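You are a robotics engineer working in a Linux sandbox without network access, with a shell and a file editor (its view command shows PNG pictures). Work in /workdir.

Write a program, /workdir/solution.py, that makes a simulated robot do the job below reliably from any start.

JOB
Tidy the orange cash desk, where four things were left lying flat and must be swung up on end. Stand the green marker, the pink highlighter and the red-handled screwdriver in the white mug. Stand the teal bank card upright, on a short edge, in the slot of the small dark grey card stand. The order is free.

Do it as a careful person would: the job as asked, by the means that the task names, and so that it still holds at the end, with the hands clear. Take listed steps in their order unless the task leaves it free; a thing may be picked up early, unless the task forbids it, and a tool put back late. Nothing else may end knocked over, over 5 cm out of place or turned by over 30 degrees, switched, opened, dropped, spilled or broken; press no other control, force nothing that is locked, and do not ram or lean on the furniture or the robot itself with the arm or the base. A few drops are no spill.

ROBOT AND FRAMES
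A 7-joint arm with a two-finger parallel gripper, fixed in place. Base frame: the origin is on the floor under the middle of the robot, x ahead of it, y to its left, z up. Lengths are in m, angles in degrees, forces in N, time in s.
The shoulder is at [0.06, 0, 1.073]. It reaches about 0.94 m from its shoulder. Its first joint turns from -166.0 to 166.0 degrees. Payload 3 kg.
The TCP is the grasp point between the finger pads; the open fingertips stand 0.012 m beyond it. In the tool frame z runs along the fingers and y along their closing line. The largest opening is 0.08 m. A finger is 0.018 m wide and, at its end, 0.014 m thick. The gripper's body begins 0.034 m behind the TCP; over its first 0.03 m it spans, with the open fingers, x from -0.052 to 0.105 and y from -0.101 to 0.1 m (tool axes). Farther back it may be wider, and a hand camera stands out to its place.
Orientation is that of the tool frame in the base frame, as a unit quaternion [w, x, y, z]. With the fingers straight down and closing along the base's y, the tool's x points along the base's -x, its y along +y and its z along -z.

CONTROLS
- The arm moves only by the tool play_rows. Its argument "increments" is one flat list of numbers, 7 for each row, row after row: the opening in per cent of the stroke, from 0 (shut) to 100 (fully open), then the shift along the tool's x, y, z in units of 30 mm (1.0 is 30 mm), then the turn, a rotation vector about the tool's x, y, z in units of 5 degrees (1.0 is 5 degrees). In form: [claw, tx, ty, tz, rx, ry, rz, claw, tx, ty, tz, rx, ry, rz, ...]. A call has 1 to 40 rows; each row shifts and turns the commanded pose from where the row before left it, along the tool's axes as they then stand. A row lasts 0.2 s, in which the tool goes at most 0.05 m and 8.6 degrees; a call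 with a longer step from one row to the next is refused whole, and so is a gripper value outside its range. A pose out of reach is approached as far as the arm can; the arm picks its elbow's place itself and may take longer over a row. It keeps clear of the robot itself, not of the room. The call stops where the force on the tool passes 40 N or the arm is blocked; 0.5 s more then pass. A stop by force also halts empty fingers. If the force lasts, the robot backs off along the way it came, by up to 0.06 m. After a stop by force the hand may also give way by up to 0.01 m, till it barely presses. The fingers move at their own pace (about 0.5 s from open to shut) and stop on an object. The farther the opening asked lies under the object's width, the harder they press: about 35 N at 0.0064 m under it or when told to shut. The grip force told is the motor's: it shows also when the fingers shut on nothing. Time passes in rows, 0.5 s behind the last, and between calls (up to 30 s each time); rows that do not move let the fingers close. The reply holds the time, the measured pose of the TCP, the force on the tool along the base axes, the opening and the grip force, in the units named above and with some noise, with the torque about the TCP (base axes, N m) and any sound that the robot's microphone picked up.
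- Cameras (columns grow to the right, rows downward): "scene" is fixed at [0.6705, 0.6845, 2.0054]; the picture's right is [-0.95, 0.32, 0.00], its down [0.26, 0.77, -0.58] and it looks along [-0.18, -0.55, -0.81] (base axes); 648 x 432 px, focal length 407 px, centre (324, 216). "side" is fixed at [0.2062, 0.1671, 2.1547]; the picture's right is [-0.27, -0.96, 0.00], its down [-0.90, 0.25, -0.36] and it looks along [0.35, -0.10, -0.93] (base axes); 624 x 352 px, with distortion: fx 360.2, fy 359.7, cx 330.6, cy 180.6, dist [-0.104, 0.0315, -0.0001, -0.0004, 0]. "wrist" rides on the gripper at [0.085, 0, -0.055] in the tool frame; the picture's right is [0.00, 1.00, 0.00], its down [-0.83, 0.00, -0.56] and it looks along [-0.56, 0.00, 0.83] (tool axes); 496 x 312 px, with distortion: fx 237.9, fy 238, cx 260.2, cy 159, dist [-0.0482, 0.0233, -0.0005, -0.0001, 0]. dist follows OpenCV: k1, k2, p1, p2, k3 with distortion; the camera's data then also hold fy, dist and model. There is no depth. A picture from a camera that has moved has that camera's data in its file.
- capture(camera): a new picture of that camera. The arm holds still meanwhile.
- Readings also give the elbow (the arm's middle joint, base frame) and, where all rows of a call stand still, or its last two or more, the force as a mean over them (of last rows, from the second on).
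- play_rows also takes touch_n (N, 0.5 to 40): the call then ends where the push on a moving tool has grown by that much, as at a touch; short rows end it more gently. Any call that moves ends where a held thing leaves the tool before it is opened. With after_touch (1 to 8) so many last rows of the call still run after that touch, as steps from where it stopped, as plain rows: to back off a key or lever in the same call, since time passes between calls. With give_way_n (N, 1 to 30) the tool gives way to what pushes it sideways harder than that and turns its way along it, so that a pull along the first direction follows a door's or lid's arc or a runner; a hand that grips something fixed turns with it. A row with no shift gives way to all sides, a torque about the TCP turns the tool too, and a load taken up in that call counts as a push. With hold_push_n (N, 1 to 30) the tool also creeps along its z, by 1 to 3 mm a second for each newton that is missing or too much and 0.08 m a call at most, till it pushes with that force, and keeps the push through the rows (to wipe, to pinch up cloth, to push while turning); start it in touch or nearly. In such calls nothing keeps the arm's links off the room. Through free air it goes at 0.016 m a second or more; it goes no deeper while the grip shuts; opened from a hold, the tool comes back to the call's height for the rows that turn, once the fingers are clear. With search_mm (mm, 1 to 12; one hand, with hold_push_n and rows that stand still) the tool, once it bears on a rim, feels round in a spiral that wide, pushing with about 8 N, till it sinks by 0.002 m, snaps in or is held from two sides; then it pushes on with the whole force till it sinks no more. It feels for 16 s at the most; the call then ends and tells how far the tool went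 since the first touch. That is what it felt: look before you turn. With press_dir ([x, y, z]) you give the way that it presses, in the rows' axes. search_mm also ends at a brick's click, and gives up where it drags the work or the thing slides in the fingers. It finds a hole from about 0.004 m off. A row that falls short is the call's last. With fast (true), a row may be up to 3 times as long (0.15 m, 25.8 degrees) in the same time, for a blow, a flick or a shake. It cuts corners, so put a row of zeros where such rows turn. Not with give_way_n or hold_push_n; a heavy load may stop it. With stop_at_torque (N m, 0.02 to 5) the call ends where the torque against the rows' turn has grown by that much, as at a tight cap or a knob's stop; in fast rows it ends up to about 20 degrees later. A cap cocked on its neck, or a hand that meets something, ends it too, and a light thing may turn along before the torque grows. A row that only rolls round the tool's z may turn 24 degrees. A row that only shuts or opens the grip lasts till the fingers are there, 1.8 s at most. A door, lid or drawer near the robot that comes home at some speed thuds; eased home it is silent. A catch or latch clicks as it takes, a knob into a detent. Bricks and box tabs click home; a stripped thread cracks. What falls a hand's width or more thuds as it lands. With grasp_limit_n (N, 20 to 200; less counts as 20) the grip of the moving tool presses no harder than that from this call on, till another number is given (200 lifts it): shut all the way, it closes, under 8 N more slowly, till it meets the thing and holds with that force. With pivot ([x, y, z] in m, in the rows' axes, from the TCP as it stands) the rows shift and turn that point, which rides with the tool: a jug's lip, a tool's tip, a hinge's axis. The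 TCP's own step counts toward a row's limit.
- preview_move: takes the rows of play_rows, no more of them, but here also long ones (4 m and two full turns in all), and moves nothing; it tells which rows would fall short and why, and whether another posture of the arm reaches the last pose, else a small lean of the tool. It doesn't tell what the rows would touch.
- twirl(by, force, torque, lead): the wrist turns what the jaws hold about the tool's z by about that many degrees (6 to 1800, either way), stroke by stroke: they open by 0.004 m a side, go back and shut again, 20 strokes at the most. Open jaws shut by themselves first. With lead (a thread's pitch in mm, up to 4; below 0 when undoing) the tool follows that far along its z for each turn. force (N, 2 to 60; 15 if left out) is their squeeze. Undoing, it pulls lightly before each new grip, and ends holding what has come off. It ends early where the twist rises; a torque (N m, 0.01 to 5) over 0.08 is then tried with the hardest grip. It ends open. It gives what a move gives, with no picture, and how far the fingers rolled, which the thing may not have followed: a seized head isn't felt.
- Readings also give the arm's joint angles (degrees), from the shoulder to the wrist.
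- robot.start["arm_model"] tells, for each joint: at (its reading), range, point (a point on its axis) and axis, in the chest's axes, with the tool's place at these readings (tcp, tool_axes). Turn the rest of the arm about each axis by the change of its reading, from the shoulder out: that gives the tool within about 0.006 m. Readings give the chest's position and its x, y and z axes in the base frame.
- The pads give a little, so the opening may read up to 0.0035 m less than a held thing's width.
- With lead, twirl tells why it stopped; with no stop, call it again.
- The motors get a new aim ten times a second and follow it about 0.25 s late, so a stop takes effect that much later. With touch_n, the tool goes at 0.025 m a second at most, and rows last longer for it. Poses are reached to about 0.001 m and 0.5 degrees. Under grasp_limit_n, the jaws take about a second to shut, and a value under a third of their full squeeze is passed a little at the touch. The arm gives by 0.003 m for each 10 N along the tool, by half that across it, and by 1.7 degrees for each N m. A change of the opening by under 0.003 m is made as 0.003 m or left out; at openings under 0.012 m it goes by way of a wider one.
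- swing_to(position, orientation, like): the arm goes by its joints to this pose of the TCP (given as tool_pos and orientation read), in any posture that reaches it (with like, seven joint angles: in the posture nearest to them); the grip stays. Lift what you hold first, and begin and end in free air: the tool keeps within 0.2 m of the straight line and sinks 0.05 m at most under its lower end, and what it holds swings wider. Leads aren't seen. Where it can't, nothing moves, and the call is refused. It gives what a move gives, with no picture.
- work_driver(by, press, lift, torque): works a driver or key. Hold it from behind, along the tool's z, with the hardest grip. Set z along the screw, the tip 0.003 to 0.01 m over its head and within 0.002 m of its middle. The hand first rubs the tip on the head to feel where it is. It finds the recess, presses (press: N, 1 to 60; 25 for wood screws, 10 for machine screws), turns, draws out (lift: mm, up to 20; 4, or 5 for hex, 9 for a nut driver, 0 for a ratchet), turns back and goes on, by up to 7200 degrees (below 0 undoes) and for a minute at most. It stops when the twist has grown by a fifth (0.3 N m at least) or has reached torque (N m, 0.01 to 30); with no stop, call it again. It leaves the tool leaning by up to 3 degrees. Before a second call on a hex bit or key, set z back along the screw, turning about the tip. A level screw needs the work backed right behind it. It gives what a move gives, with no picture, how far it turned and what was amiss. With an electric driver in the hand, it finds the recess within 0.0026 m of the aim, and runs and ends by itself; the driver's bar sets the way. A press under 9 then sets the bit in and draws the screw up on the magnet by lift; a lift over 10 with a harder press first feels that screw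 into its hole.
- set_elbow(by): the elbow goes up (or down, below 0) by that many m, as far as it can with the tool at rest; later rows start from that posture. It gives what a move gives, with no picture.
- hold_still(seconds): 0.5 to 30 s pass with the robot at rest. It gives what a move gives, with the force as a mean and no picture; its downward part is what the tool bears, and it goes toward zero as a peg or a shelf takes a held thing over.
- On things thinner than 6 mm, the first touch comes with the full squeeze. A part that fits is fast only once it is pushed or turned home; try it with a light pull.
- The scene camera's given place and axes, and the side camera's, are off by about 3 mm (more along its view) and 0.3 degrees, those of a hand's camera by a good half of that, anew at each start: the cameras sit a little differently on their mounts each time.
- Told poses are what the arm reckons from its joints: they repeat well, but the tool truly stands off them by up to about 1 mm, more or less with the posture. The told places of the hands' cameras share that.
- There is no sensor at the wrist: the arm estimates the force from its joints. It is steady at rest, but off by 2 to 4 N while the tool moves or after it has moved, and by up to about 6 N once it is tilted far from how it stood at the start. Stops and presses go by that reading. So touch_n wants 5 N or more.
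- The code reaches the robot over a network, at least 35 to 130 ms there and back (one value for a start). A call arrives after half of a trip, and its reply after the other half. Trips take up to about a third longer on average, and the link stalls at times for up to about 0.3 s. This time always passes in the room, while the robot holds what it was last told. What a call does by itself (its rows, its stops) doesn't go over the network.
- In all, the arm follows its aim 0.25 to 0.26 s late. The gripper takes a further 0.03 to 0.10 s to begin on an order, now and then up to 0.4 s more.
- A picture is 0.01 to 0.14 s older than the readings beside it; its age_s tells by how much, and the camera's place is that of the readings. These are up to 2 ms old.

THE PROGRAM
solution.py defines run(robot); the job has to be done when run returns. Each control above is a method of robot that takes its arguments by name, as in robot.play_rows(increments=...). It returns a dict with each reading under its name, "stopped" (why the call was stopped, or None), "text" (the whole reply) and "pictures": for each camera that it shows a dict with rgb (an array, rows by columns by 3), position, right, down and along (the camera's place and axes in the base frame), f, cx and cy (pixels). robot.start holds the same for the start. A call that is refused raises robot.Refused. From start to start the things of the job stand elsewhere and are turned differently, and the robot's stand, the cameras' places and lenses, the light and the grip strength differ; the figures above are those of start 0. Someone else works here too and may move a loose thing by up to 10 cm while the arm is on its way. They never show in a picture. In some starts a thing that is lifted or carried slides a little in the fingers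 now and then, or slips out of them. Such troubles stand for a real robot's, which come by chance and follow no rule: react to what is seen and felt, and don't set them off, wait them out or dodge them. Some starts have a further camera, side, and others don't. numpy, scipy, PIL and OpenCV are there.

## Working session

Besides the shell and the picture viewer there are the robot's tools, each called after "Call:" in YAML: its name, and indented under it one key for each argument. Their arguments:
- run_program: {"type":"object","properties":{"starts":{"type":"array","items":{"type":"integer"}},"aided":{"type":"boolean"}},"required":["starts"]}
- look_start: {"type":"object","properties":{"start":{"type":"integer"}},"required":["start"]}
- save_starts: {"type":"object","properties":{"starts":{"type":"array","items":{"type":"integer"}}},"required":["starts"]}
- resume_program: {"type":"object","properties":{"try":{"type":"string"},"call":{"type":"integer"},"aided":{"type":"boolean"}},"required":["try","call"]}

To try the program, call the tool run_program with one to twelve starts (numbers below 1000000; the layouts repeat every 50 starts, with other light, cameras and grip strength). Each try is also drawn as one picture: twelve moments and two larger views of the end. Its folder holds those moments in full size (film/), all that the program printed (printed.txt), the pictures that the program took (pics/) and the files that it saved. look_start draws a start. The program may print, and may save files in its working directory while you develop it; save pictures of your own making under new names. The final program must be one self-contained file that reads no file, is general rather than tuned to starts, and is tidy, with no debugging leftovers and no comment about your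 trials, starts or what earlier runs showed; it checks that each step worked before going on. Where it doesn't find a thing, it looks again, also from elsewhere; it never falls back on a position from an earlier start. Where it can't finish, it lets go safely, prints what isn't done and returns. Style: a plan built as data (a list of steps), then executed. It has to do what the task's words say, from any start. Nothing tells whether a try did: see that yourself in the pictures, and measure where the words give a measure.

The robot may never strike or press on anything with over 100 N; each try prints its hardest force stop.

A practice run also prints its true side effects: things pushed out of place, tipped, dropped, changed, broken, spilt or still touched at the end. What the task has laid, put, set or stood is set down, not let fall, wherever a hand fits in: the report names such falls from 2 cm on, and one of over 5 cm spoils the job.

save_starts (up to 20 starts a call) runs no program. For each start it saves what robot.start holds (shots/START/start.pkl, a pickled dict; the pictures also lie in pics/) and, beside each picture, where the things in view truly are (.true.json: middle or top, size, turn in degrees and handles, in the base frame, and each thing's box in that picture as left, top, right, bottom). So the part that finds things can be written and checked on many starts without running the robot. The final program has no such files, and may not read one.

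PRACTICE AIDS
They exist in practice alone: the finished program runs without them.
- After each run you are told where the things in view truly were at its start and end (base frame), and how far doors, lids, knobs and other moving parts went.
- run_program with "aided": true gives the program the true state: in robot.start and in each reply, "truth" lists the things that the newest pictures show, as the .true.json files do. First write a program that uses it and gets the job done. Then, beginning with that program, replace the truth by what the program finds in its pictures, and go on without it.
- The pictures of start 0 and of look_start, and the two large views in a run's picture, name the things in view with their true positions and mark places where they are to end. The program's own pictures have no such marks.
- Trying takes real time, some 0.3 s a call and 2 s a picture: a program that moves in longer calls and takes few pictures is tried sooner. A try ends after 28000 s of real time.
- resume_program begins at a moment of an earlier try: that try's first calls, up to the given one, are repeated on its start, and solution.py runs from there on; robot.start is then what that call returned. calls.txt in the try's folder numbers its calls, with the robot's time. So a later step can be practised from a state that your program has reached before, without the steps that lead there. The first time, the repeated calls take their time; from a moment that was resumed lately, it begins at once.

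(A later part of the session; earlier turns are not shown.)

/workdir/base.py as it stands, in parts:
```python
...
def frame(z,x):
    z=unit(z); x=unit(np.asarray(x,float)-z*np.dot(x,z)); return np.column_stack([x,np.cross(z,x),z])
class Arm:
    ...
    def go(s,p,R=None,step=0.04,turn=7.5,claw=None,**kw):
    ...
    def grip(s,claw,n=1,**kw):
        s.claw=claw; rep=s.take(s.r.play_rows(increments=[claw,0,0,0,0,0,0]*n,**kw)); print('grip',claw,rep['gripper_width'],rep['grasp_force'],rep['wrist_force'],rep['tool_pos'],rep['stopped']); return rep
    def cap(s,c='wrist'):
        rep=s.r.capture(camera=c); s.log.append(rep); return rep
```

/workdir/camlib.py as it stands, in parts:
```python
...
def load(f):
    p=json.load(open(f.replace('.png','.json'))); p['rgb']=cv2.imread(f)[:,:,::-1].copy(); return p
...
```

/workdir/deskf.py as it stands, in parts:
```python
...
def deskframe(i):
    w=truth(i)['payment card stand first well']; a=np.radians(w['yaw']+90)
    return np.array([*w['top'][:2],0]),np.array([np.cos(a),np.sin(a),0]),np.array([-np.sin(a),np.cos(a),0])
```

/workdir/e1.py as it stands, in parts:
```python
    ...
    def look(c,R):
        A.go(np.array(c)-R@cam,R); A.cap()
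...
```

Call:
run_program:
  starts: [0]
  aided: true

```text
start 0: the program ran to its end; ended at 110 s after 69 calls; force stops 0; side effects: none; picture: runs/004_start0/film.png
truly, at the start (base frame, m): marker pen middle [0.459, 0.206, 1.119], turned 174.0 degrees; mug middle [0.831, 0.394, 1.157], turned 65.0 degrees; highlighter middle [0.73, 0.042, 1.118], turned 160.0 degrees; cross screwdriver middle [0.609, 0.095, 1.117], turned -90.0 degrees; bank card middle [0.437, 0.335, 1.11], turned -90.0 degrees; payment card stand first well top [0.5, -0.155, 1.122], turned -90.0 degrees
truly, at the end (base frame, m): marker pen middle [0.459, 0.206, 1.119], turned 174.0 degrees; mug middle [0.831, 0.394, 1.157], turned 65.0 degrees; highlighter middle [0.73, 0.042, 1.118], turned 160.0 degrees; cross screwdriver middle [0.609, 0.095, 1.117], turned -90.0 degrees; bank card middle [0.437, 0.335, 1.11], turned -90.0 degrees; payment card stand first well top [0.5, -0.155, 1.122], turned -90.0 degrees; camera box middle [0.271, 0.453, 0.865], turned 1.0 degrees
truly, parts that move: card terminal clear key slides from 0 (shut) to 3 (open) mm: -0 at the start, -0 to -0 on the way, -0 at the end; card terminal seven key slides from 0 (shut) to 3 (open) mm: -0 at the start, -0 to -0 on the way, -0 at the end; card terminal four key slides from 0 (shut) to 3 (open) mm: -0 at the start, -0 to -0 on the way, -0 at the end; card terminal one key slides from 0 (shut) to 3 (open) mm: -0 at the start, -0 to -0 on the way, -0 at the end; card terminal zero key slides from 0 (shut) to 3 (open) mm: -0 at the start, -0 to -0 on the way, -0 at the end; card terminal eight key slides from 0 (shut) to 3 (open) mm: -0 at the start, -0 to -0 on the way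, -0 at the end; card terminal five key slides from 0 (shut) to 3 (open) mm: -0 at the start, -0 to -0 on the way, -0 at the end; card terminal two key slides from 0 (shut) to 3 (open) mm: -0 at the start, -0 to -0 on the way, -0 at the end
2.2  127.5   -3.1    4.6 -176.1] t 93.9 None
go [0.5   0.47  1.161] err mm [ 0.6 -0.7 -0.2] deg [0.05 0.21 0.03] F [0.7, 0.5, 1.5] w 0.0 q [  49.8   -1.6   -2.8  129.9    1.1   -0.5 -180.1] t 94.7 None
go [0.5  0.47 1.11] err mm [-0.9 -0.4 14.5] deg [0.05 0.21 0.03] F [-0.2, -0.3, 2.1] w 0.0 q [  48.9    1.4   -1.6  132.1    2.4   -5.7 -181.1] t 98.2 stopped in row 15: the force on the tool changed by as much as was asked; the commanded pose now lies on the row's line, as far along as the tool got
PROBE boxlow52 height 0.0145 [-0.2, -0.3, 2.1] moment tool [-0.03 -0.07  0.1 ] down in tool [-0.79   0.015  0.613]
go [0.5   0.47  1.211] err mm [-0.3  0.4 -0.2] deg [-0.06 -0.44 -0.32] F [-0.2, 0.5, 0.4] w 0.0 q [  48.3   -5.    -1.3  125.6   -0.6    7.8 -178.8] t 99.4 None
go [0.5   0.47  1.195] err mm [0.7 0.8 0.6] deg [-0.13 -0.1   0.32] F [0.1, 0.5, 2.0] w 0.0 q [  45.5   -2.7    0.8  130.4   -3.3   -7.7 -175.7] t 100.6 None
go [0.5   0.47  1.165] err mm [-0.5  0.  -0.2] deg [ 0.2   0.46 -0.19] F [-0.1, 0.8, 2.7] w 0.0 q [  44.7   -0.2    1.4  132.7   -3.9  -12.9 -175.8] t 101.4 None
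go [0.5  0.47 1.11] err mm [ 0.  -0.9 23. ] deg [ 0.17  0.18 -0.15] F [0.3, 0.3, 2.6] w 0.0 q [  45.1    2.8    1.2  134.3   -2.3  -17.3 -177.3] t 104.8 stopped in row 14: the force on the tool changed by as much as was asked; the commanded pose now lies on the row's line, as far along as the tool got
PROBE boxlow60 height 0.023 [0.3, 0.3, 2.6] moment tool [ 0.03 -0.14  0.1 ] down in tool [-0.868  0.014  0.497]
go [0.5   0.47  1.215] err mm [ 0.7 -0.2 -0.6] deg [-0.13 -0.26  0.2 ] F [0.2, 0.8, -0.1] w 0.0 q [  48.    -4.3   -1.6  129.1   -3.1   -4.5 -176.1] t 105.9 None
go [0.5  0.47 1.2 ] err mm [0.3 0.5 0.8] deg [-0.05  0.04 -0.14] F [-0.4, 0.9, 1.8] w 0.0 q [  42.9   -0.1    4.   132.9   -0.3  -22.8 -178.9] t 106.9 None
go [0.5  0.47 1.17] err mm [-0.9  0.1 -0.9] deg [ 0.08 -0.01 -0.05] F [-0.5, 1.6, 2.1] w 0.0 q [  42.9    2.9    4.2  134.6    0.5  -27.5 -179.6] t 107.8 None
go [0.5  0.47 1.11] err mm [-0.6 -0.4 53.2] deg [ 0.08 -0.01 -0.05] F [-0.1, 0.2, 2.5] w 0.0 q [  42.9    3.5    4.2  134.8    0.4  -28.3 -179.6] t 109.1 stopped in row 4: the arm was blocked; the commanded pose is now the measured one
PROBE boxlow70 height 0.0532 [-0.1, 0.2, 2.5] moment tool [ 0.22 -0.12  0.19] down in tool [-0.94   0.016  0.342]
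go [0.5  0.47 1.22] err mm [ 0.2  0.1 -0.6] deg [ 0.08 -0.01 -0.05] F [-1.3, 1.1, 0.4] w 0.0 q [  42.4   -1.9    4.2  131.9   -0.9  -19.9 -178.1] t 110.1 None
```

```bash
cd /workdir && grep -B1 PROBE runs/004_start0/printed.txt | grep -v '^--' | sed -e 's/^go.* q /q /' | cut -c1-135
```

```text
q [ 60.8  16.1 -16.2  90.4   4.8  74.2  -3. ] t 10.2 stopped in row 8: the force on the tool changed by as much as was asked; the comma
PROBE 0 height 0.0121 [0.0, -1.0, 1.0] moment tool [ 0.01 -0.03 -0.28] down in tool [-0.    -0.004  1.   ]
q [ 60.6   7.3 -14.4 106.1   2.2  51.9  -1.7] t 16.4 stopped in row 14: the force on the tool changed by as much as was asked; the comm
PROBE camlow15 height 0.0141 [-1.5, -0.3, 1.7] moment tool [ 0.21 -0.25 -0.1 ] down in tool [0.258 0.004 0.966]
q [ 59.    3.2 -12.4 115.    0.9  37.   -0.6] t 23.3 stopped in row 17: the force on the tool changed by as much as was asked; the comm
PROBE camlow25 height 0.0148 [-0.6, -0.2, 1.4] moment tool [-0.13 -0.01 -0.36] down in tool [0.421 0.001 0.907]
q [ 57.    0.9 -10.2 122.7   0.   21.3   0.1] t 30.6 stopped in row 19: the force on the tool changed by as much as was asked; the comm
PROBE camlow35 height 0.0152 [0.7, 0.2, 1.9] moment tool [-0.21  0.03 -0.16] down in tool [0.575 0.002 0.818]
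q [ 55.1  -1.1  -8.1 129.3   0.6   2.4  -0.7] t 37.6 stopped in row 16: the force on the tool changed by as much as was asked; the comm
PROBE camlow50 height 0.0409 [0.2, -0.2, 1.8] moment tool [-0.1  -0.07 -0.2 ] down in tool [0.76  0.001 0.65 ]
q [ 48.    9.4  -1.1 101.3   0.   59.2 -89.9] t 48.7 stopped in row 10: the force on the tool changed by as much as was asked; the comm
PROBE roll10 height 0.0143 [0.6, -0.1, 1.0] moment tool [ 0.09 -0.01 -0.22] down in tool [-0.004  0.175  0.985]
q [ 46.6   4.8   0.3 110.6   0.2  44.7 -90.1] t 54.7 stopped in row 14: the force on the tool changed by as much as was asked; the comm
PROBE roll20 height 0.0159 [0.3, -1.0, 1.4] moment tool [ 0.07 -0.03 -0.22] down in tool [0.003 0.34  0.941]
q [ 45.2   0.4   1.7 121.7  -0.4  23.2 -89.5] t 61.6 stopped in row 16: the force on the tool changed by as much as was asked; the comm
PROBE roll35 height 0.0241 [-0.4, -0.6, 2.6] moment tool [ 0.   -0.08  0.13] down in tool [-0.001  0.569  0.822]
q [ 53.1  -1.4  -6.2 131.9  -0.1 -10.4 -89.6] t 67.7 stopped in row 10: the force on the tool changed by as much as was asked; the comm
PROBE roll60 height 0.0658 [-0.5, -0.7, 2.2] moment tool [-0.09 -0.12  0.12] down in tool [0.007 0.865 0.502]
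q [  52.8    4.8   -6.   111.     0.9   44.2 -179.5] t 78.4 stopped in row 10: the force on the tool changed by as much as was asked; t
PROBE boxlow20 height 0.0149 [-0.7, 0.4, 1.5] moment tool [-0.08  0.04 -0.23] down in tool [-0.344  0.008  0.939]
q [  51.4    0.8   -4.5  122.8    0.    21.2 -179. ] t 84.3 stopped in row 13: the force on the tool changed by as much as was asked; t
PROBE boxlow35 height 0.0152 [0.3, 0.2, 0.8] moment tool [ 0.15  0.06 -0.1 ] down in tool [-0.576  0.011  0.817]
q [  50.     0.6   -3.1  128.8    0.5    5.6 -179.6] t 92.0 stopped in row 14: the force on the tool changed by as much as was asked; t
PROBE boxlow45 height 0.0148 [0.8, -1.1, 2.4] moment tool [ 0.22 -0.02  0.07] down in tool [-0.708  0.013  0.706]
q [  48.9    1.4   -1.6  132.1    2.4   -5.7 -181.1] t 98.2 stopped in row 15: the force on the tool changed by as much as was asked; t
PROBE boxlow52 height 0.0145 [-0.2, -0.3, 2.1] moment tool [-0.03 -0.07  0.1 ] down in tool [-0.79   0.015  0.613]
q [  45.1    2.8    1.2  134.3   -2.3  -17.3 -177.3] t 104.8 stopped in row 14: the force on the tool changed by as much as was asked; 
PROBE boxlow60 height 0.023 [0.3, 0.3, 2.6] moment tool [ 0.03 -0.14  0.1 ] down in tool [-0.868  0.014  0.497]
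q [  42.9    3.5    4.2  134.8    0.4  -28.3 -179.6] t 109.1 stopped in row 4: the arm was blocked; the commanded pose is now the measu
PROBE boxlow70 height 0.0532 [-0.1, 0.2, 2.5] moment tool [ 0.22 -0.12  0.19] down in tool [-0.94   0.016  0.342]
```

```bash
cd /workdir && mkdir -p src && cat > src/a_geometry.py <<'E'
"""Stands two pens and a screwdriver in the mug, and the bank card in the slot of its stand."""
from dataclasses import dataclass
from itertools import product
from typing import Callable, NamedTuple

import cv2
import numpy as np
from scipy import ndimage
from scipy.spatial.transform import Rotation

X, Y, UP = np.eye(3)
RANDOM = np.random.default_rng(0)


class Setback(Exception):
    """A step did not work out; it may be tried again after a fresh look."""


# ---------------------------------------------------------------- geometry

def norm(v):
    return np.linalg.norm(v, axis=-1)


def unit(v):
    v = np.asarray(v, float)
    return v / np.maximum(norm(v), 1e-12)[..., None]


def flat(v):
    return np.asarray(v, float) * [1, 1, 0]


def heading(angle):
    angle = np.asarray(angle, float)
    return np.stack([np.cos(angle), np.sin(angle), 0 * angle], -1)


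def bearing(v):
    return np.arctan2(v[..., 1], v[..., 0])


def wrap(angle, period=2 * np.pi):
    return (angle + period / 2) % period - period / 2


def turn(axis, angle):
    """Rotation matrices about one unit axis, by an angle or an array of angles in radians."""
    cross = np.cross(np.eye(3), axis)
    angle = np.asarray(angle, float)[..., None, None]
    return np.eye(3) + np.sin(angle) * cross + (1 - np.cos(angle)) * (cross @ cross)


def axes_from(z, x):
    """Right-handed axes, as columns, with this z and with x as near to the given one as can be."""
    z = unit(z)
    y = unit(np.cross(z, x))
    return np.stack([np.cross(y, z), y, np.broadcast_to(z, y.shape)], -1)


def grid(*values):
    return np.stack(np.meshgrid(*values, indexing="ij"), -1).reshape(-1, len(values)).astype(float)


class Pose(NamedTuple):
    """A place and axes, or a batch of them."""
    p: np.ndarray
    R: np.ndarray

    def moved(self, shift):
        return Pose(self.p + shift, self.R)

    def place(self, points):
        return self.p[..., None, :] + np.atleast_2d(points) @ np.swapaxes(self.R, -1, -2)

    def local(self, points):
        return (points - self.p) @ self.R

    def pick(self, index):
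        return Pose(self.p[index], self.R[index])

    def angle_to(self, other):
        return Rotation.from_matrix(self.R.T @ other.R).magnitude()

    def towards(self, other, share):
        spin = Rotation.from_matrix(self.R.T @ other.R).as_rotvec()
        return Pose(self.p + share * (other.p - self.p), self.R @ Rotation.from_rotvec(share * spin).as_matrix())


class Block(NamedTuple):
    """A box with rounded edges; with no width and height it is a rod."""
    pose: Pose
    half: tuple
    radius: float = 0.0

    def distance(self, points):
        beyond = np.abs(self.pose.local(points)) - self.half
        return norm(np.maximum(beyond, 0)) + np.minimum(beyond.max(-1), 0) - self.radius


class Drum(NamedTuple):
    """An upright cylinder that reaches down from the middle of its top."""
    top: np.ndarray
    radius: float

    def distance(self, points):
        aside = norm(points[..., :2] - self.top[:2]) - self.radius
        above = points[..., 2] - self.top[2]
        return np.hypot(np.maximum(aside, 0), np.maximum(above, 0)) + np.minimum(np.maximum(aside, above), 0)


def rod(a, b, radius):
    a, b = np.asarray(a, float), np.asarray(b, float)
    across = np.eye(3)[np.argmin(np.abs(b - a))]
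    return Block(Pose((a + b) / 2, axes_from(b - a, across)), (0, 0, norm(b - a) / 2), radius)


def gap(solids, points, radii=0.0):
    """The least distance from each set of balls to any of the solids."""
    least = np.ones(points.shape[:-2])
    for solid in solids:
        least = np.minimum(least, (solid.distance(points) - radii).min(-1))
    return least


E
cat > src/b_kinematics.py <<'E'
# ---------------------------------------------------------------- the robot's shape and reach

STROKE = 0.08
FINGERTIP = 0.012
FINGER_HALF_WIDTH = 0.009
FINGER_THICKNESS = 0.014
CAMERA_AT = np.array([0.085, 0.0, -0.055])
CAMERA_TILT = np.radians(34.1)
MAST = [rod((-0.155, 0.168, 0.7), (-0.135, 0.172, 1.55), 0.03), rod((-0.11, 0.12, 1.58), (-0.11, 0.23, 1.58), 0.07)]


def hand_points(opening):
    """Points on the outline of the fingers, the gripper's body and its camera, in the tool frame."""
    side = opening / 2
    outer = ((0.012, 0.0), (0.012, 0.007), (0.012, 0.014), (0.003, 0.0), (-0.007, 0.0), (0.0, 0.015),
             (-0.011, 0.019), (-0.022, 0.024), (-0.022, 0.008), (-0.032, 0.027))
    fingers = [(x, sign * (side + y), z) for z, y in outer for x in (-0.009, 0.009) for sign in (-1, 1)]
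    return np.vstack([
        fingers,
        grid((-0.013, 0.013), np.linspace(-0.09, 0.09, 13), [-0.035]),
        grid((-0.021, 0.021), np.linspace(-0.1, 0.1, 13), [-0.041]),
        grid((-0.032, 0.032), np.linspace(-0.102, 0.102, 7), (-0.075, -0.125)),
        grid([-0.052], (-0.016, 0, 0.016), (-0.044, -0.078)),
        grid([-0.037], (-0.016, 0, 0.016), [-0.044]),
        CAMERA_AT + grid((-0.015, 0.015), (-0.018, 0, 0.018), (-0.02, 0.013)) @ turn(Y, -CAMERA_TILT).T,
    ])


class Kinematics:
    """Forward and inverse kinematics for batches of postures, in radians."""

    def __init__(self, start):
        model, chest = start["arm_model"], np.array(start["chest position"])
        self.zero = np.radians(model["at"])
        self.low, self.high = np.radians(model["range"]).T + np.radians([[3], [-3]])
        self.points = np.vstack([model["point"], model["tcp"]]) + chest
        self.axes = unit(model["axis"])
        self.tool = Rotation.from_matrix(np.array(model["tool_axes"]).T).as_matrix()
        self.shoulder = self.points[0]
        # The elbow stays bent the usual way, and the hand camera stays off the forearm.
        self.low[3] = np.radians(30)
        self.high[5] = np.radians(140)

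    def forward(self, q):
        """The tool's pose, and a point and an axis for each joint."""
        q = np.atleast_2d(q)
        p, R = np.tile(self.shoulder, (len(q), 1)), np.tile(np.eye(3), (len(q), 1, 1))
        points, axes = [], []
        for i, axis in enumerate(self.axes):
            points.append(p)
            axes.append(R @ axis)
            R = R @ turn(axis, q[:, i] - self.zero[i])
            p = p + R @ (self.points[i + 1] - self.points[i])
        return Pose(p, R @ self.tool), np.stack(points, 1), np.stack(axes, 1)

    def inverse(self, goal, q, rounds=30):
        """Postures near q that give the goal poses, and which of them do."""
        q = np.array(np.atleast_2d(q))
        places, turns = np.broadcast_to(goal.p, (len(q), 3)), np.broadcast_to(goal.R, (len(q), 3, 3))
        reached, busy = np.zeros(len(q), bool), np.arange(len(q))
        for _ in range(rounds):
            if not len(busy):
                break
            tool, points, axes = self.forward(q[busy])
            spin = Rotation.from_matrix(turns[busy] @ tool.R.transpose(0, 2, 1)).as_rotvec()
            error = np.hstack([places[busy] - tool.p, 0.3 * spin])
            slopes = np.concatenate([np.cross(axes, tool.p[:, None] - points), 0.3 * axes], 2)
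            normal = slopes.transpose(0, 2, 1) @ slopes + 1e-4 * np.eye(6)
            step = (slopes @ np.linalg.solve(normal, error[..., None]))[..., 0]
            step *= 0.5 / np.maximum(np.abs(step).max(1, keepdims=True), 0.5)
            q[busy] = np.clip(q[busy] + step, self.low, self.high)
            reached[busy] = norm(error) < 4e-4
            busy = busy[~reached[busy]]
        return q, reached

    def seeds(self, places):
        """Rough elbow-up postures, one for each place, with the wrist turned at random."""
        usual = np.radians([0, 10, 0, 90, 0, 50, -45])
        spread = np.radians([35, 20, 35, 25, 100, 40, 150])
        q = usual + spread * RANDOM.uniform(-1, 1, (len(places), 7))
        q[:, 0] += bearing(places - self.shoulder)
        return np.clip(q, self.low, self.high)

    def strain(self, q):
        """A cost that grows near the joints' limits and with the elbow swung far aside."""
        slack = np.minimum(q - self.low, self.high - q)
        return (np.maximum(0, 1 - slack / 0.35) ** 2).sum(-1) + 0.2 * q[..., 2] ** 2 + 0.05 * q[..., 4] ** 2

    @staticmethod
    def link_balls(points, axes):
        """Balls that cover the links, from the upper arm to the flange; the last seven are the wrist."""
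        layout = ((2, 2, -0.17, 0.07), (2, 2, -0.08, 0.07), (3, 3, -0.055, 0.065), (3, 3, 0.055, 0.065),
                  (4, 4, -0.31, 0.07), (4, 4, -0.23, 0.07), (4, 4, -0.15, 0.07), (4, 4, -0.08, 0.06),
                  (5, 5, 0.0, 0.055), (5, 5, -0.075, 0.055), (5, 5, 0.075, 0.055),
                  (6, 6, -0.135, 0.05), (6, 6, -0.1, 0.05), (6, 6, -0.06, 0.048), (6, 6, -0.02, 0.048))
        centres = np.stack([points[:, at] + shift * axes[:, axis] for at, axis, shift, _ in layout], 1)
        return centres, np.array([ball[3] for ball in layout])

    def link_gap(self, q, solids):
        """How far the links keep from the solids, and the wrist and hand from the robot's own stand."""
        tool, points, axes = self.forward(q)
        centres, radii = self.link_balls(points, axes)
        own = MAST + [rod(self.shoulder - 0.35 * UP, self.shoulder, 0.125)]
        return np.minimum.reduce([gap(solids + MAST, centres, radii), gap(own, centres[:, -7:], radii[-7:]),
                                  gap(own, tool.place(hand_points(STROKE)[::3]))])


E
cat src/a_geometry.py src/b_kinematics.py > lib.py
cat > t_card.py <<'E'
from lib import *; from deskf import deskframe; import pickle,time
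np.set_printoptions(suppress=True,linewidth=200,precision=3)
seen=set()
for i in range(40):
    o,u,v=deskframe(i)
    if tuple(o) in seen: continue
    seen.add(tuple(o))
    K=Kinematics(pickle.load(open(f'shots/{i}/start.pkl','rb'))); R=np.column_stack([u,v,UP])
    def B(lo,hi): lo=np.array(lo);hi=np.array(hi); return Block(Pose(o+R@((lo+hi)/2),R),(hi-lo)/2)
    S=[B((-0.118,-0.098,0),(0.48,0.843,1.11)),B((-1.4,0.525,0),(-0.142,0.975,1.052)),B((-0.08,0.1,1),(0.14,0.2,1.172))]
    print(i,'shoulder',R.T@(K.shoulder-o))
    t=time.time()
    for side in (1,-1):
      for psi in (-25,0,25):
        row=[];best=None
        for y in (0.3,0.35,0.40,0.45,0.49):
            z=turn(UP,np.radians(psi))@u; P=Pose(o+R@[-0.138,y,1.112],axes_from(z,side*v))
            hg=gap(S,P.place(hand_points(0.02)[40:]))
            q0=np.vstack([K.seeds(np.tile(P.p,(100,1))),RANDOM.uniform(K.low,K.high,(150,7))])
            q,ok=K.inverse(P,q0,50); q=q[ok]
            q2,ok=K.inverse(P.moved(-0.035*z),q); q=q[ok];q2=q2[ok]
            if len(q)==0: row.append('   --     '); continue
            g=np.minimum(K.link_gap(q,S),K.link_gap(q2,S)); good=(g>0.008)&(hg>0.008)
            if not good.any(): row.append('   xx     '); continue
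            c=np.maximum(K.strain(q),K.strain(q2))[good]; row.append('%3d %5.2f '%(good.sum(),c.min()))
            if best is None or c.min()<best[0]: best=(c.min(),y,np.degrees(q[good][c.argmin()]).round())
        print('  ',side,'%3d'%psi,*row,best and best[1:])
    if len(seen)>=5: break
E
python3 t_card.py
```

```text
0 shoulder [-0.44   0.155  1.073]
   1 -25    --       90  0.62   77  0.20     xx         xx      (0.4, array([  70.,  -20.,    2.,  157.,  -84.,   94., -133.]))
   1   0    xx         xx         xx       68  0.66     xx      (0.45, array([  58.,  -28.,   10.,  163., -104.,   70., -132.]))
   1  25    --         --         --        7  1.21   48  0.85  (0.49, array([  20.,  -38.,   38.,  161., -137.,   37., -102.]))
   -1 -25    --       88  0.62   87  0.20     xx         xx      (0.4, array([ 70., -20.,   2., 157., -84.,  94.,  47.]))
   -1   0    xx         xx         xx       79  0.66     xx      (0.45, array([  57.,  -28.,   10.,  163., -104.,   70.,   48.]))
   -1  25    --         --         --        6  1.24   71  0.84  (0.49, array([  18.,  -39.,   40.,  160., -138.,   36.,   79.]))
1 shoulder [-0.408  0.112  1.073]
   1 -25    xx         xx         xx         xx         xx      None
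   1   0    xx         xx         xx         xx         xx      None
   1  25    --         --         xx         xx         xx      None
   -1 -25    xx         xx         xx         xx         xx      None
   -1   0    xx         xx         xx         xx         xx      None
   -1  25    --         --         xx         xx         xx      None
3 shoulder [-0.44   0.105  1.073]
   1 -25  81  0.62   80  0.20   82  0.10     xx         xx      (0.4, array([  71.,  -12.,    4.,  148.,  -82.,   96., -133.]))
   1   0    xx         xx       63  0.65   68  0.23     xx      (0.45, array([  69.,  -19.,    3.,  155., -103.,   77., -132.]))
   1  25    --         --       12  1.18   46  0.77   61  0.49  (0.49, array([  34.,  -25.,   27.,  155., -131.,   47., -114.]))
   -1 -25  94  0.62   80  0.20  106  0.10     xx         xx      (0.4, array([ 73., -12.,   2., 148., -83.,  96.,  47.]))
   -1   0    xx         xx       85  0.65   94  0.23     xx      (0.45, array([  69.,  -19.,    2.,  155., -103.,   77.,   48.]))
   -1  25    --         --        9  1.24   71  0.76   72  0.49  (0.49, array([  34.,  -25.,   27.,  155., -131.,   47.,   66.]))
4 shoulder [-0.39   0.105  1.073]
   1 -25    xx       75  0.23   88  0.09     xx         xx      (0.4, array([  81.,  -13.,    2.,  150.,  -76.,  102., -132.]))
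   1   0    xx         xx         xx       71  0.25     xx      (0.45, array([  80.,  -21.,    0.,  157.,  -96.,   84., -133.]))
   1  25    --         --         xx        1  1.02   60  0.64  (0.49, array([  24.,  -36.,   44.,  158., -121.,   40., -113.]))
   -1 -25    xx       97  0.23   87  0.09     xx         xx      (0.4, array([ 81., -13.,   2., 150., -76., 102.,  48.]))
   -1   0    xx         xx         xx       76  0.25     xx      (0.45, array([ 80., -21.,   1., 157., -96.,  84.,  47.]))
   -1  25    --         --         xx        1  1.03   84  0.64  (0.49, array([  24.,  -36.,   44.,  158., -121.,   40.,   67.]))
5 shoulder [-0.408  0.197  1.073]
   1 -25    --         --       56  0.62     xx         xx      (0.4, array([  35.,  -31.,   -3.,  165.,  -82.,  100., -134.]))
   1   0    --         xx         xx         xx         xx      None
   1  25    --         --         --         --         xx      None
   -1 -25    --         --       73  0.62     xx         xx      (0.4, array([ 38., -31.,  -6., 165., -83., 101.,  46.]))
   -1   0    --         xx         xx         xx         xx      None
   -1  25    --         --         --         --         xx      None
```

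```bash
cd /workdir && cat > t_card.py <<'E'
from lib import *; from deskf import deskframe; import pickle,time
np.set_printoptions(suppress=True,linewidth=200,precision=3)
for i in (1,5,7):
    o,u,v=deskframe(i)
    K=Kinematics(pickle.load(open(f'shots/{i}/start.pkl','rb'))); R=np.column_stack([u,v,UP])
    def B(lo,hi): lo=np.array(lo);hi=np.array(hi); return Block(Pose(o+R@((lo+hi)/2),R),(hi-lo)/2)
    S=[B((-0.118,-0.098,0),(0.48,0.843,1.11)),B((-1.4,0.525,0),(-0.142,0.975,1.052)),B((-0.08,0.1,1),(0.14,0.2,1.172))]
    print(i,'shoulder',R.T@(K.shoulder-o))
    for th,psi in ((0,-45),(0,-35),(0,45),(20,0),(30,0),(40,0),(50,0)):
        side=1 if psi<=0 else -1
        row=[];best=None;th=np.radians(th)
        for y in (0.3,0.35,0.40,0.45,0.49,0.55,0.6):
            z=turn(UP,np.radians(psi))@u*np.cos(th)-UP*np.sin(th); P=Pose(o+R@[-0.064-0.074*np.cos(th),y,1.112+0.074*np.sin(th)],axes_from(z,side*v))
            hg=gap(S,P.place(hand_points(0.02)[40:]))
            q0=np.vstack([K.seeds(np.tile(P.p,(100,1))),RANDOM.uniform(K.low,K.high,(150,7))])
            q,ok=K.inverse(P,q0,50); q=q[ok]
            q2,ok=K.inverse(P.moved(-0.035*unit(flat(z))),q); q=q[ok];q2=q2[ok]
            if len(q)==0: row.append('   --     '); continue
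            g=np.minimum(K.link_gap(q,S),K.link_gap(q2,S)); good=(g>0.008)&(hg>0.008)
            if not good.any(): row.append(' x%4d%4d'%(g.max()*1000,hg*1000)); continue
            c=np.maximum(K.strain(q),K.strain(q2))[good]; row.append('%3d %5.2f '%(good.sum(),c.min()))
            if best is None or c.min()<best[0]: best=(c.min(),y,np.degrees(q[good][c.argmin()]).round())
        print('  %3d'%np.degrees(th).round(),'%3d'%psi,*row,best and best[1:])
E
python3 t_card.py
```

```text
1 shoulder [-0.408  0.112  1.073]
    0 -45  x -34 -16  x  -2 -16  x   9 -16  x   9 -36  x   9 -42  x   9 -42  x -17 -42 None
    0 -35  x -39  -2  x -45  -2  x  -7  -2  x   9 -22  x   9 -42  x   9 -42  x   9 -42 None
    0  45    --         --         --         --       x  31 -16  x  25 -16  x  12 -42 None
   20   0  x -37  59  x -30  59  x -32  59  x -11  45  x -22  14  x   1   5  x  40   5 None
   30   0    --       x -11  63  x -12  63  x  -4  62  x -11  33   7  0.88   10  0.52  (0.6, array([-145.,  -53.,  -72.,  125., -104.,  109., -157.]))
   40   0  59  0.68   53  0.34   34  0.11   x   7  69  x   6  59  18  0.08   16  0.60  (0.55, array([ 136.,  -16.,  -20.,  131.,  -62.,   62., -169.]))
   50   0  68  0.28   75  0.13   34  0.06   11  0.06   47  0.03   42  0.03   40  0.04  (0.49, array([ 105.,  -25.,    1.,  138.,  -43.,   54., -186.]))
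5 shoulder [-0.408  0.197  1.073]
    0 -45  x   5 -16  x   9 -16  x   9 -16  x   9 -36  x   9 -42  x   9 -42  x   9 -42 None
    0 -35    --       x  10  -2  x   9  -2  x   9 -22  x   9 -42  x   9 -42  x   9 -42 None
    0  45    --         --         --         --         --         --       x  12 -42 None
   20   0  x -32  59  x -47  59  x -25  59  x  -1  45  48  0.42   x  78   5  x  78   5 (0.49, array([  35.,  -41.,  -11.,  161.,  -87.,   68., -155.]))
   30   0    --         --       x -11  63  46  0.53   46  0.23   55  0.07   69  0.07  (0.55, array([  14.,  -30.,    7.,  149.,  -68.,   54., -164.]))
   40   0    --       x   0  69  37  0.57   50  0.26   64  0.10   57  0.05   66  0.05  (0.55, array([  10.,  -30.,    7.,  146.,  -54.,   51., -178.]))
   50   0   6  1.61   61  0.51   61  0.23   75  0.09   73  0.05   73  0.03   89  0.03  (0.6, array([  14.,  -21.,    4.,  134.,  -43.,   55., -185.]))
7 shoulder [-0.39   0.155  1.073]
    0 -45  x  19 -16  x  10 -16  x  10 -16  x  10 -36  x  10 -42  x  10 -42  x  10 -42 None
    0 -35  x   2  -2  x  13  -2  x  10  -2  x  10 -22  x  10 -42  x  10 -42  x  10 -42 None
    0  45    --         --         --         --         --       x  36 -16  x  12 -42 None
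   20   0  x -45  59  x -84  59  x -10  59  78  0.42   77  0.16   x  78   5  x  78   5 (0.49, array([  80.,  -33.,   -5.,  155.,  -82.,   69., -152.]))
   30   0    --         --       68  0.62   74  0.24   71  0.08   86  0.07   76  0.07  (0.6, array([  71.,  -14.,    3.,  134.,  -68.,   63., -159.]))
   40   0  x  -6  69  48  0.66   70  0.31   74  0.10   79  0.05   83  0.05   78  0.05  (0.49, array([  55.,  -35.,    8.,  149.,  -52.,   52., -178.]))
   50   0  94  0.68   58  0.27   69  0.12   65  0.05   83  0.03   83  0.03   91  0.03  (0.55, array([  59.,  -23.,    5.,  136.,  -42.,   56., -185.]))
```

```bash
cd /workdir && cat > e3.py <<'E'
def run(robot):
    np.set_printoptions(suppress=True,linewidth=200)
    A=Arm(robot); K=Kinematics(robot.start)
    def tr(rep,n='bank card'):
        for t in rep['truth']:
            if t['name']==n: return t
    def show(tag,cams=('wrist',)):
        for c in cams: rep=A.cap(c)
        t=tr(rep); print('TRUTH',tag,t and (t['centre'],t['yaw'],t['tilt'],t['foot_top_z']))
    def ik(P,near=None):
        q,ok=K.inverse(P,K.seeds(np.tile(P.p,(100,1))),50); q=q[ok]; c=K.strain(q)+0.03*((q-np.radians(A.q))**2).sum(1); return np.degrees(q[c.argmin()])
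    def swing(P):
        q=ik(P); print('want',q.round(1)); A.swing(P.p,P.R,q)
    c=np.array(tr(robot.start)['centre']); u=X; v=Y
    D=axes_from(-UP,-u)
    A.grip(17)
    p=c+0.012*u
    swing(Pose(p+0.12*UP,D)); show('above')
    A.go(p+0.02*UP,D); A.go(p+0.008*UP,D,step=0.001,touch_n=5); print(A.rep['text']); z=A.p[2]
    A.grip(17,3)
    A.go([*p[:2],1.111+0.012-0.002],D,step=0.001); A.grip(17,3)
    A.go([p[0]-0.012-0.028,p[1],1.111+0.012-0.002],D,step=0.006); show('dragged')
    A.go(A.p+0.01*UP,D,step=0.004); A.go(A.p+0.1*UP,D); show('lifted')
    c=np.array(tr(A.log[-1])['centre']); c[2]=1.1104
    th=np.radians(45); z=u*np.cos(th)-UP*np.sin(th); n=u*np.sin(th)+UP*np.cos(th)
    R=axes_from(z,-v); w=0.026
    far=c+0.043*u; depth=0.016
    def tcp(a): return far+0.086*(-u*np.cos(a)+UP*np.sin(a))+n*(w/2-0.0004)+z*(depth-0.012)
    A.grip(w/0.0008)
    p0=tcp(0)-0.003*UP
    swing(Pose(p0-0.04*u+0.08*UP,R)); show('pre',('wrist','scene'))
    A.go(p0-0.04*u,R); show('pre2')
    A.go(p0,R,step=0.006); show('in',('wrist','scene'))
    for a in (10,20,30,38,44):
        A.go(tcp(np.radians(a)),R,step=0.005)
    show('arc',('wrist','scene'))
    pe=tcp(np.radians(44))
    for ww in (0.02,0.014):
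        A.go(pe-n*(w-ww)/2,R,claw=ww/0.0008)
    show('narrow')
    A.go(pe-n*(w/2-0.002),R,claw=0); A.grip(0,3); show('shut',('wrist','scene'))
    A.go(A.p+0.1*UP+0.08*u,R,step=0.02); show('up')
    R2=axes_from(-UP,-v)
    A.go(A.p,R2); show('vertical',('wrist','scene'))
    A.go([0.5,-0.155,1.29],R2); A.go([0.5,-0.155,1.152+0.082+0.01],R2); show('over',('wrist','scene'))
    A.go([0.5,-0.155,1.152+0.082+0.004],R2); A.go([0.5,-0.155,1.152+0.082+0.004],R2); show('over2')
    A.go([0.5,-0.155,1.122+0.082-0.002],R2,step=0.002,touch_n=5); show('in')
    A.grip(25); A.go(A.p+0.08*UP,R2); show('end',('wrist','scene'))
    pickle.dump(A.log,open('log.pkl','wb'))
E
cat base.py lib.py e3.py > solution.py
```

```text
(no output)
```

Call:
run_program:
  starts: [0]
  aided: true

```text
start 0: the program ran to its end; ended at 51 s after 54 calls; force stops 3, the hardest at 69 N; side effects: none; picture: runs/005_start0/film.png
truly, at the start (base frame, m): marker pen middle [0.459, 0.206, 1.119], turned 174.0 degrees; mug middle [0.831, 0.394, 1.157], turned 65.0 degrees; highlighter middle [0.73, 0.042, 1.118], turned 160.0 degrees; cross screwdriver middle [0.609, 0.095, 1.117], turned -90.0 degrees; bank card middle [0.437, 0.335, 1.11], turned -90.0 degrees; payment card stand first well top [0.5, -0.155, 1.122], turned -90.0 degrees
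truly, at the end (base frame, m): marker pen middle [0.459, 0.206, 1.119], turned 174.0 degrees; mug middle [0.831, 0.394, 1.157], turned 65.0 degrees; highlighter middle [0.73, 0.042, 1.118], turned 160.0 degrees; cross screwdriver middle [0.609, 0.095, 1.117], turned -90.0 degrees; bank card middle [0.49, 0.256, 1.11], turned -90.0 degrees; payment card stand first well top [0.5, -0.155, 1.122], turned -90.0 degrees; payment card stand middle [0.5, -0.155, 1.131], turned -90.0 degrees; card terminal six key middle [0.499, -0.031, 1.153], slid to -0.0 (shut 0.0, open 0.003); card terminal three key middle [0.525, -0.031, 1.153], slid to -0.0 (shut 0.0, open 0.003); card terminal nine key middle [0.473, -0.031, 1.153], slid to -0.0 (shut 0.0, open 0.003); card terminal enter key middle [0.447, -0.031, 1.153], slid to -0.0 (shut 0.0, open 0.003); card terminal five key middle [0.499, -0.005, 1.153], slid to -0.0 (shut 0.0, open 0.003); card terminal two key middle [0.525, -0.005, 1.153], slid to -0.0 (shut 0.0, open 0.003); card terminal eight key middle [0.473, -0.005, 1.153], slid to -0.0 (shut 0.0, open 0.003); card terminal zero key middle [0.447, -0.005, 1.153], slid to -0.0 (shut 0.0, open 0.003); card terminal middle [0.53, -0.005, 1.141], turned -90.0 degrees
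truly, parts that move: card terminal clear key slides from 0 (shut) to 3 (open) mm: -0 at the start, -0 to -0 on the way, -0 at the end; card terminal seven key slides from 0 (shut) to 3 (open) mm: -0 at the start, -0 to -0 on the way, -0 at the end; card terminal four key slides from 0 (shut) to 3 (open) mm: -0 at the start, -0 to -0 on the way, -0 at the end; card terminal one key slides from 0 (shut) to 3 (open) mm: -0 at the start, -0 to -0 on the way, -0 at the end; card terminal zero key slides from 0 (shut) to 3 (open) mm: -0 at the start, -0 to -0 on the way, -0 at the end; card terminal eight key slides from 0 (shut) to 3 (open) mm: -0 at the start, -0 to -0 on the way, -0 at the end; card terminal five key slides from 0 (shut) to 3 (open) mm: -0 at the start, -0 to -0 on the way, -0 at the end; card terminal two key slides from 0 (shut) to 3 (open) mm: -0 at the start, -0 to -0 on the way, -0 at the end
11 -0.04] F [-0.5, -0.3, 0.8] w 0.0258 q [ 31.8 -28.    2.5 143.9 -44.1  32.9 -24.5] t 28.5 None
TRUTH arc ([0.49, 0.256, 1.11], -90.0, 90, [1.11, 1.111])
go [0.4808 0.256  1.1741] err mm [-0.1  0.1  0.6] deg [ 0.33 -0.11 -0.04] F [-0.6, -1.0, 2.2] w 0.0201 q [ 31.4 -28.3   3.  144.4 -45.   32.5 -23.6] t 30.0 None
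go [0.4786 0.256  1.172 ] err mm [-0.  -0.3 -0.4] deg [ 0.33 -0.11 -0.04] F [1.3, 0.4, 1.7] w 0.0139 q [ 31.3 -28.5   3.1 144.9 -45.2  32.3 -23.2] t 31.2 None
TRUTH narrow ([0.49, 0.256, 1.11], -90.0, 90, [1.11, 1.111])
go [0.4751 0.256  1.1684] err mm [0.4 0.4 0.6] deg [-0.36  0.5   0.14] F [-0.1, -0.5, 1.2] w 0.0 q [ 31.6 -28.6   3.5 145.  -44.6  33.3 -23. ] t 32.1 None
grip 0 0.0 27.3 [-0.2, -0.2, 1.7] [0.4752, 0.2564, 1.1692] None
TRUTH shut ([0.49, 0.256, 1.11], -90.0, 90, [1.11, 1.111])
go [0.5552 0.2564 1.2692] err mm [ 0.3 -0.2  0.2] deg [-0.03 -0.32 -0.13] F [-1.3, -1.1, 1.0] w 0.0 q [ 33.3 -19.9  -2.  125.1 -35.7  39.7 -38.4] t 35.4 None
TRUTH up ([0.49, 0.256, 1.11], -90.0, 90, [1.11, 1.111])
go [0.5555 0.2562 1.2694] err mm [ 0.  -0.1 -0.5] deg [0.   0.   0.08] F [-0.9, -0.9, -0.1] w 0.0 q [ 36.7   0.9  -9.5  88.3   0.1  90.9 -62.7] t 37.4 None
TRUTH vertical ([0.49, 0.256, 1.11], -90.0, 90, [1.11, 1.111])
go [ 0.5   -0.155  1.29 ] err mm [-1.1  0.2  0.9] deg [0.08 0.08 0.08] F [-0.8, 0.0, 1.0] w 0.0 q [  22.6  -19.1  -33.6  102.6  -10.5   93.3 -100.1] t 41.1 None
go [ 0.5   -0.155  1.244] err mm [ 0.3 -0.4  0. ] deg [0.   0.16 0.08] F [-1.6, 0.2, 0.8] w 0.0 q [ 21.8 -20.6 -33.8 110.9 -11.4  86.5 -99.5] t 42.8 None
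TRUTH over ([0.49, 0.256, 1.11], -90.0, 90, [1.11, 1.111])
go [ 0.5   -0.155  1.238] err mm [-0.6 -0.1 -0.3] deg [0.08 0.08 0.08] F [-1.1, -1.1, 1.3] w 0.0 q [ 21.6 -21.  -33.7 112.1 -11.6  85.7 -99.3] t 43.9 None
go [ 0.5   -0.155  1.238] err mm [ 0.2 -0.5 -0.3] deg [0.   0.16 0.08] F [-0.5, -0.8, 0.8] w 0.0 q [ 21.7 -20.8 -33.8 111.9 -11.5  85.6 -99.4] t 44.7 None
TRUTH over2 ([0.49, 0.256, 1.11], -90.0, 90, [1.11, 1.111])
go [ 0.5   -0.155  1.202] err mm [0.4 0.  0.1] deg [-0.16 -0.65  0.16] F [-0.8, 0.0, 1.1] w 0.0 q [ 21.2 -21.  -34.4 117.1 -11.3  81.  -99.4] t 48.9 None
TRUTH in ([0.49, 0.256, 1.11], -90.0, 90, [1.11, 1.111])
grip 25 0.0201 0.1 [-0.9, 0.1, 1.1] [0.5003, -0.1549, 1.2021] None
go [ 0.5003 -0.1549  1.2821] err mm [-0.2  1.   0. ] deg [-0.08  0.24 -0.16] F [-0.8, -0.3, -0.1] w 0.0201 q [  21.6  -19.   -32.9  104.1  -10.5   92.1 -100.4] t 51.1 None
TRUTH end ([0.49, 0.256, 1.11], -90.0, 90, [1.11, 1.111])
```

```bash
cd /workdir && head -44 runs/005_start0/printed.txt | cut -c1-250
```

```text
grip 17 0.0139 0.0 [0.1, 0.2, -0.1] [0.1745, 0.2878, 1.4715] None
want [ 43.   -8.6  -2.  105.   -0.3  83.6  41. ]
swing [0.449 0.335 1.23 ] err mm [ 0.6 -0.5  0.2] deg [-0.11  0.34  0.23] F [-0.8, -1.2, -0.1] q [ 41.8  -8.5  -1.2 104.8   0.1  83.8  40.8] t 3.0 None
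TRUTH above ([0.437, 0.335, 1.11], -90.0, 90, [1.11, 1.111])
go [0.449 0.335 1.13 ] err mm [-0.2  0.5 -0.1] deg [-0.23 -0.46 -0.46] F [-0.6, 0.5, 1.3] w 0.0139 q [ 41.2  -8.3  -0.3 119.4  -0.2  68.5  40.5] t 4.3 None
go [0.449 0.335 1.118] err mm [-0.3  0.5  4.2] deg [0. 0. 0.] F [-1.3, -0.3, 1.2] w 0.0139 q [ 41.   -7.8  -0.2 119.9  -0.1  68.   40.9] t 7.2 stopped in row 12: the force on the tool changed by as much as was asked; the commanded pose now lies on th
time_s: 7.2
tool_pos: [0.4487, 0.3355, 1.1222]
orientation: [0.0, 0.0, 1.0, 0.0]
wrist_force: [-1.3, -0.3, 1.2]
moment: [0.17, -0.22, 0.14]
gripper_width: 0.0139
grasp_force: 0.1
joint angles: [41.0, -7.8, -0.2, 119.9, -0.1, 68.0, 40.9]
elbow: [0.0901, 0.025, 1.3971]
joints allow a turn about the tool's z of: [80.0, -250.0]
chest position: [0.0002, 0.0001, 1.073]
chest axes: [[1.0, 0.0, 0.0], [0.0, 1.0, 0.0], [0.0, 0.0, 1.0]]
stopped in row 12: the force on the tool changed by as much as was asked; the commanded pose now lies on the row's line, as far along as the tool got
grip 17 0.0139 0.0 [-1.2, -0.3, 1.2] [0.4488, 0.3355, 1.1223] None
go [0.449 0.335 1.121] err mm [-0.4 -0.4  1.2] deg [ 0.34  0.11 -0.11] F [-3.5, 0.2, 3.4] w 0.0139 q [ 41.   -7.7  -0.2 119.7  -0.3  68.3  40.8] t 9.4 None
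grip 17 0.0139 0.1 [-3.4, 0.2, 3.3] [0.4486, 0.3346, 1.1222] None
go [0.409 0.335 1.121] err mm [1.9 0.3 1.2] deg [ 0.   -0.34  0.34] F [5.8, -1.2, 6.4] w 0.0139 q [ 41.9 -12.9   1.7 125.3   0.1  67.3  44. ] t 12.6 None
TRUTH dragged ([0.49, 0.256, 1.11], -90.0, 90, [1.11, 1.111])
go [0.4109 0.3353 1.1322] err mm [-2.   0.3 -2.7] deg [-0.11  0.34 -0.11] F [-0.6, -0.6, -1.0] w 0.0139 q [ 42.  -13.    1.7 124.3   0.8  69.   43.3] t 13.8 None
go [0.4089 0.3356 1.2295] err mm [-0.1 -0.2 -0.4] deg [ 0.   -0.34  0.  ] F [0.4, 0.2, 0.9] w 0.0139 q [ 41.2 -14.    2.4 110.8   0.4  83.   43.4] t 15.0 None
TRUTH lifted ([0.49, 0.256, 1.11], -90.0, 90, [1.11, 1.111])
grip 32.5 0.0258 0.0 [0.4, -0.3, 0.6] [0.4088, 0.3353, 1.2295] None
want [ 37.8 -38.6   3.9 148.9 -41.1  41.  -23.6]
swing [0.4187 0.256  1.1935] err mm [-0.2  0.  -0.5] deg [-0.1  -0.18 -0.01] F [1.1, -1.0, 0.8] q [ 37.1 -38.7   4.3 149.  -40.5  40.6 -24.1] t 18.6 None
TRUTH pre ([0.49, 0.256, 1.11], -90.0, 90, [1.11, 1.111])
go [0.4187 0.256  1.1135] err mm [ 0.3  0.  24.1] deg [-0.18 -0.11 -0.04] F [-2.0, -1.1, 5.1] w 0.0258 q [ 33.6 -35.8   6.3 154.2 -45.7  33.4 -17.4] t 19.9 stopped in row 2: the force on the tool passed its limit at 69 N (the readings are from after 
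TRUTH pre2 ([0.49, 0.256, 1.11], -90.0, 90, [1.11, 1.111])
go [0.4587 0.256  1.1135] err mm [-30.3   1.3  24.2] deg [-1.34 -0.3  -0.31] F [-4.9, -3.6, 6.1] w 0.0258 q [ 33.6 -34.    5.2 152.8 -44.9  32.9 -19.2] t 21.5 stopped in row 5: the force on the tool passed its limit at 41 N (the readings are from aft
TRUTH in ([0.49, 0.256, 1.11], -90.0, 90, [1.11, 1.111])
go [0.46   0.256  1.1314] err mm [-12.5   1.8   6.4] deg [-1.01 -0.06 -0.15] F [-3.8, -2.2, 3.9] w 0.0258 q [ 31.9 -30.8   5.  150.6 -46.3  31.4 -18.9] t 23.5 stopped in row 7: the force on the tool passed its limit at 40 N (the readings are from aft
go [0.4639 0.256  1.1459] err mm [-0.1 -0.1 -0.3] deg [ 0.15 -0.14 -0.12] F [-3.0, -1.4, 2.5] w 0.0258 q [ 30.6 -29.2   4.4 148.7 -47.7  30.1 -19.3] t 24.9 None
go [0.4703 0.256  1.1595] err mm [ 0.8 -0.3  0.2] deg [0.26 0.3  0.31] F [0.1, -0.3, 0.8] w 0.0258 q [ 30.9 -28.9   4.1 146.6 -46.5  31.7 -20.7] t 26.4 None
go [0.477  0.256  1.1694] err mm [ 0.1 -0.3 -0.7] deg [-0.18 -0.11 -0.04] F [0.0, -2.0, -0.1] w 0.0258 q [ 31.6 -28.5   2.9 145.2 -44.8  32.3 -23.3] t 27.6 None
go [0.4829 0.256  1.1762] err mm [-0.2  0.  -0. ] deg [-0.18 -0.11 -0.04] F [-0.5, -0.3, 0.8] w 0.0258 q [ 31.8 -28.    2.5 143.9 -44.1  32.9 -24.5] t 28.5 None
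TRUTH arc ([0.49, 0.256, 1.11], -90.0, 90, [1.11, 1.111])
go [0.4808 0.256  1.1741] err mm [-0.1  0.1  0.6] deg [ 0.33 -0.11 -0.04] F [-0.6, -1.0, 2.2] w 0.0201 q [ 31.4 -28.3   3.  144.4 -45.   32.5 -23.6] t 30.0 None
go [0.4786 0.256  1.172 ] err mm [-0.  -0.3 -0.4] deg [ 0.33 -0.11 -0.04] F [1.3, 0.4, 1.7] w 0.0139 q [ 31.3 -28.5   3.1 144.9 -45.2  32.3 -23.2] t 31.2 None
TRUTH narrow ([0.49, 0.256, 1.11], -90.0, 90, [1.11, 1.111])
```

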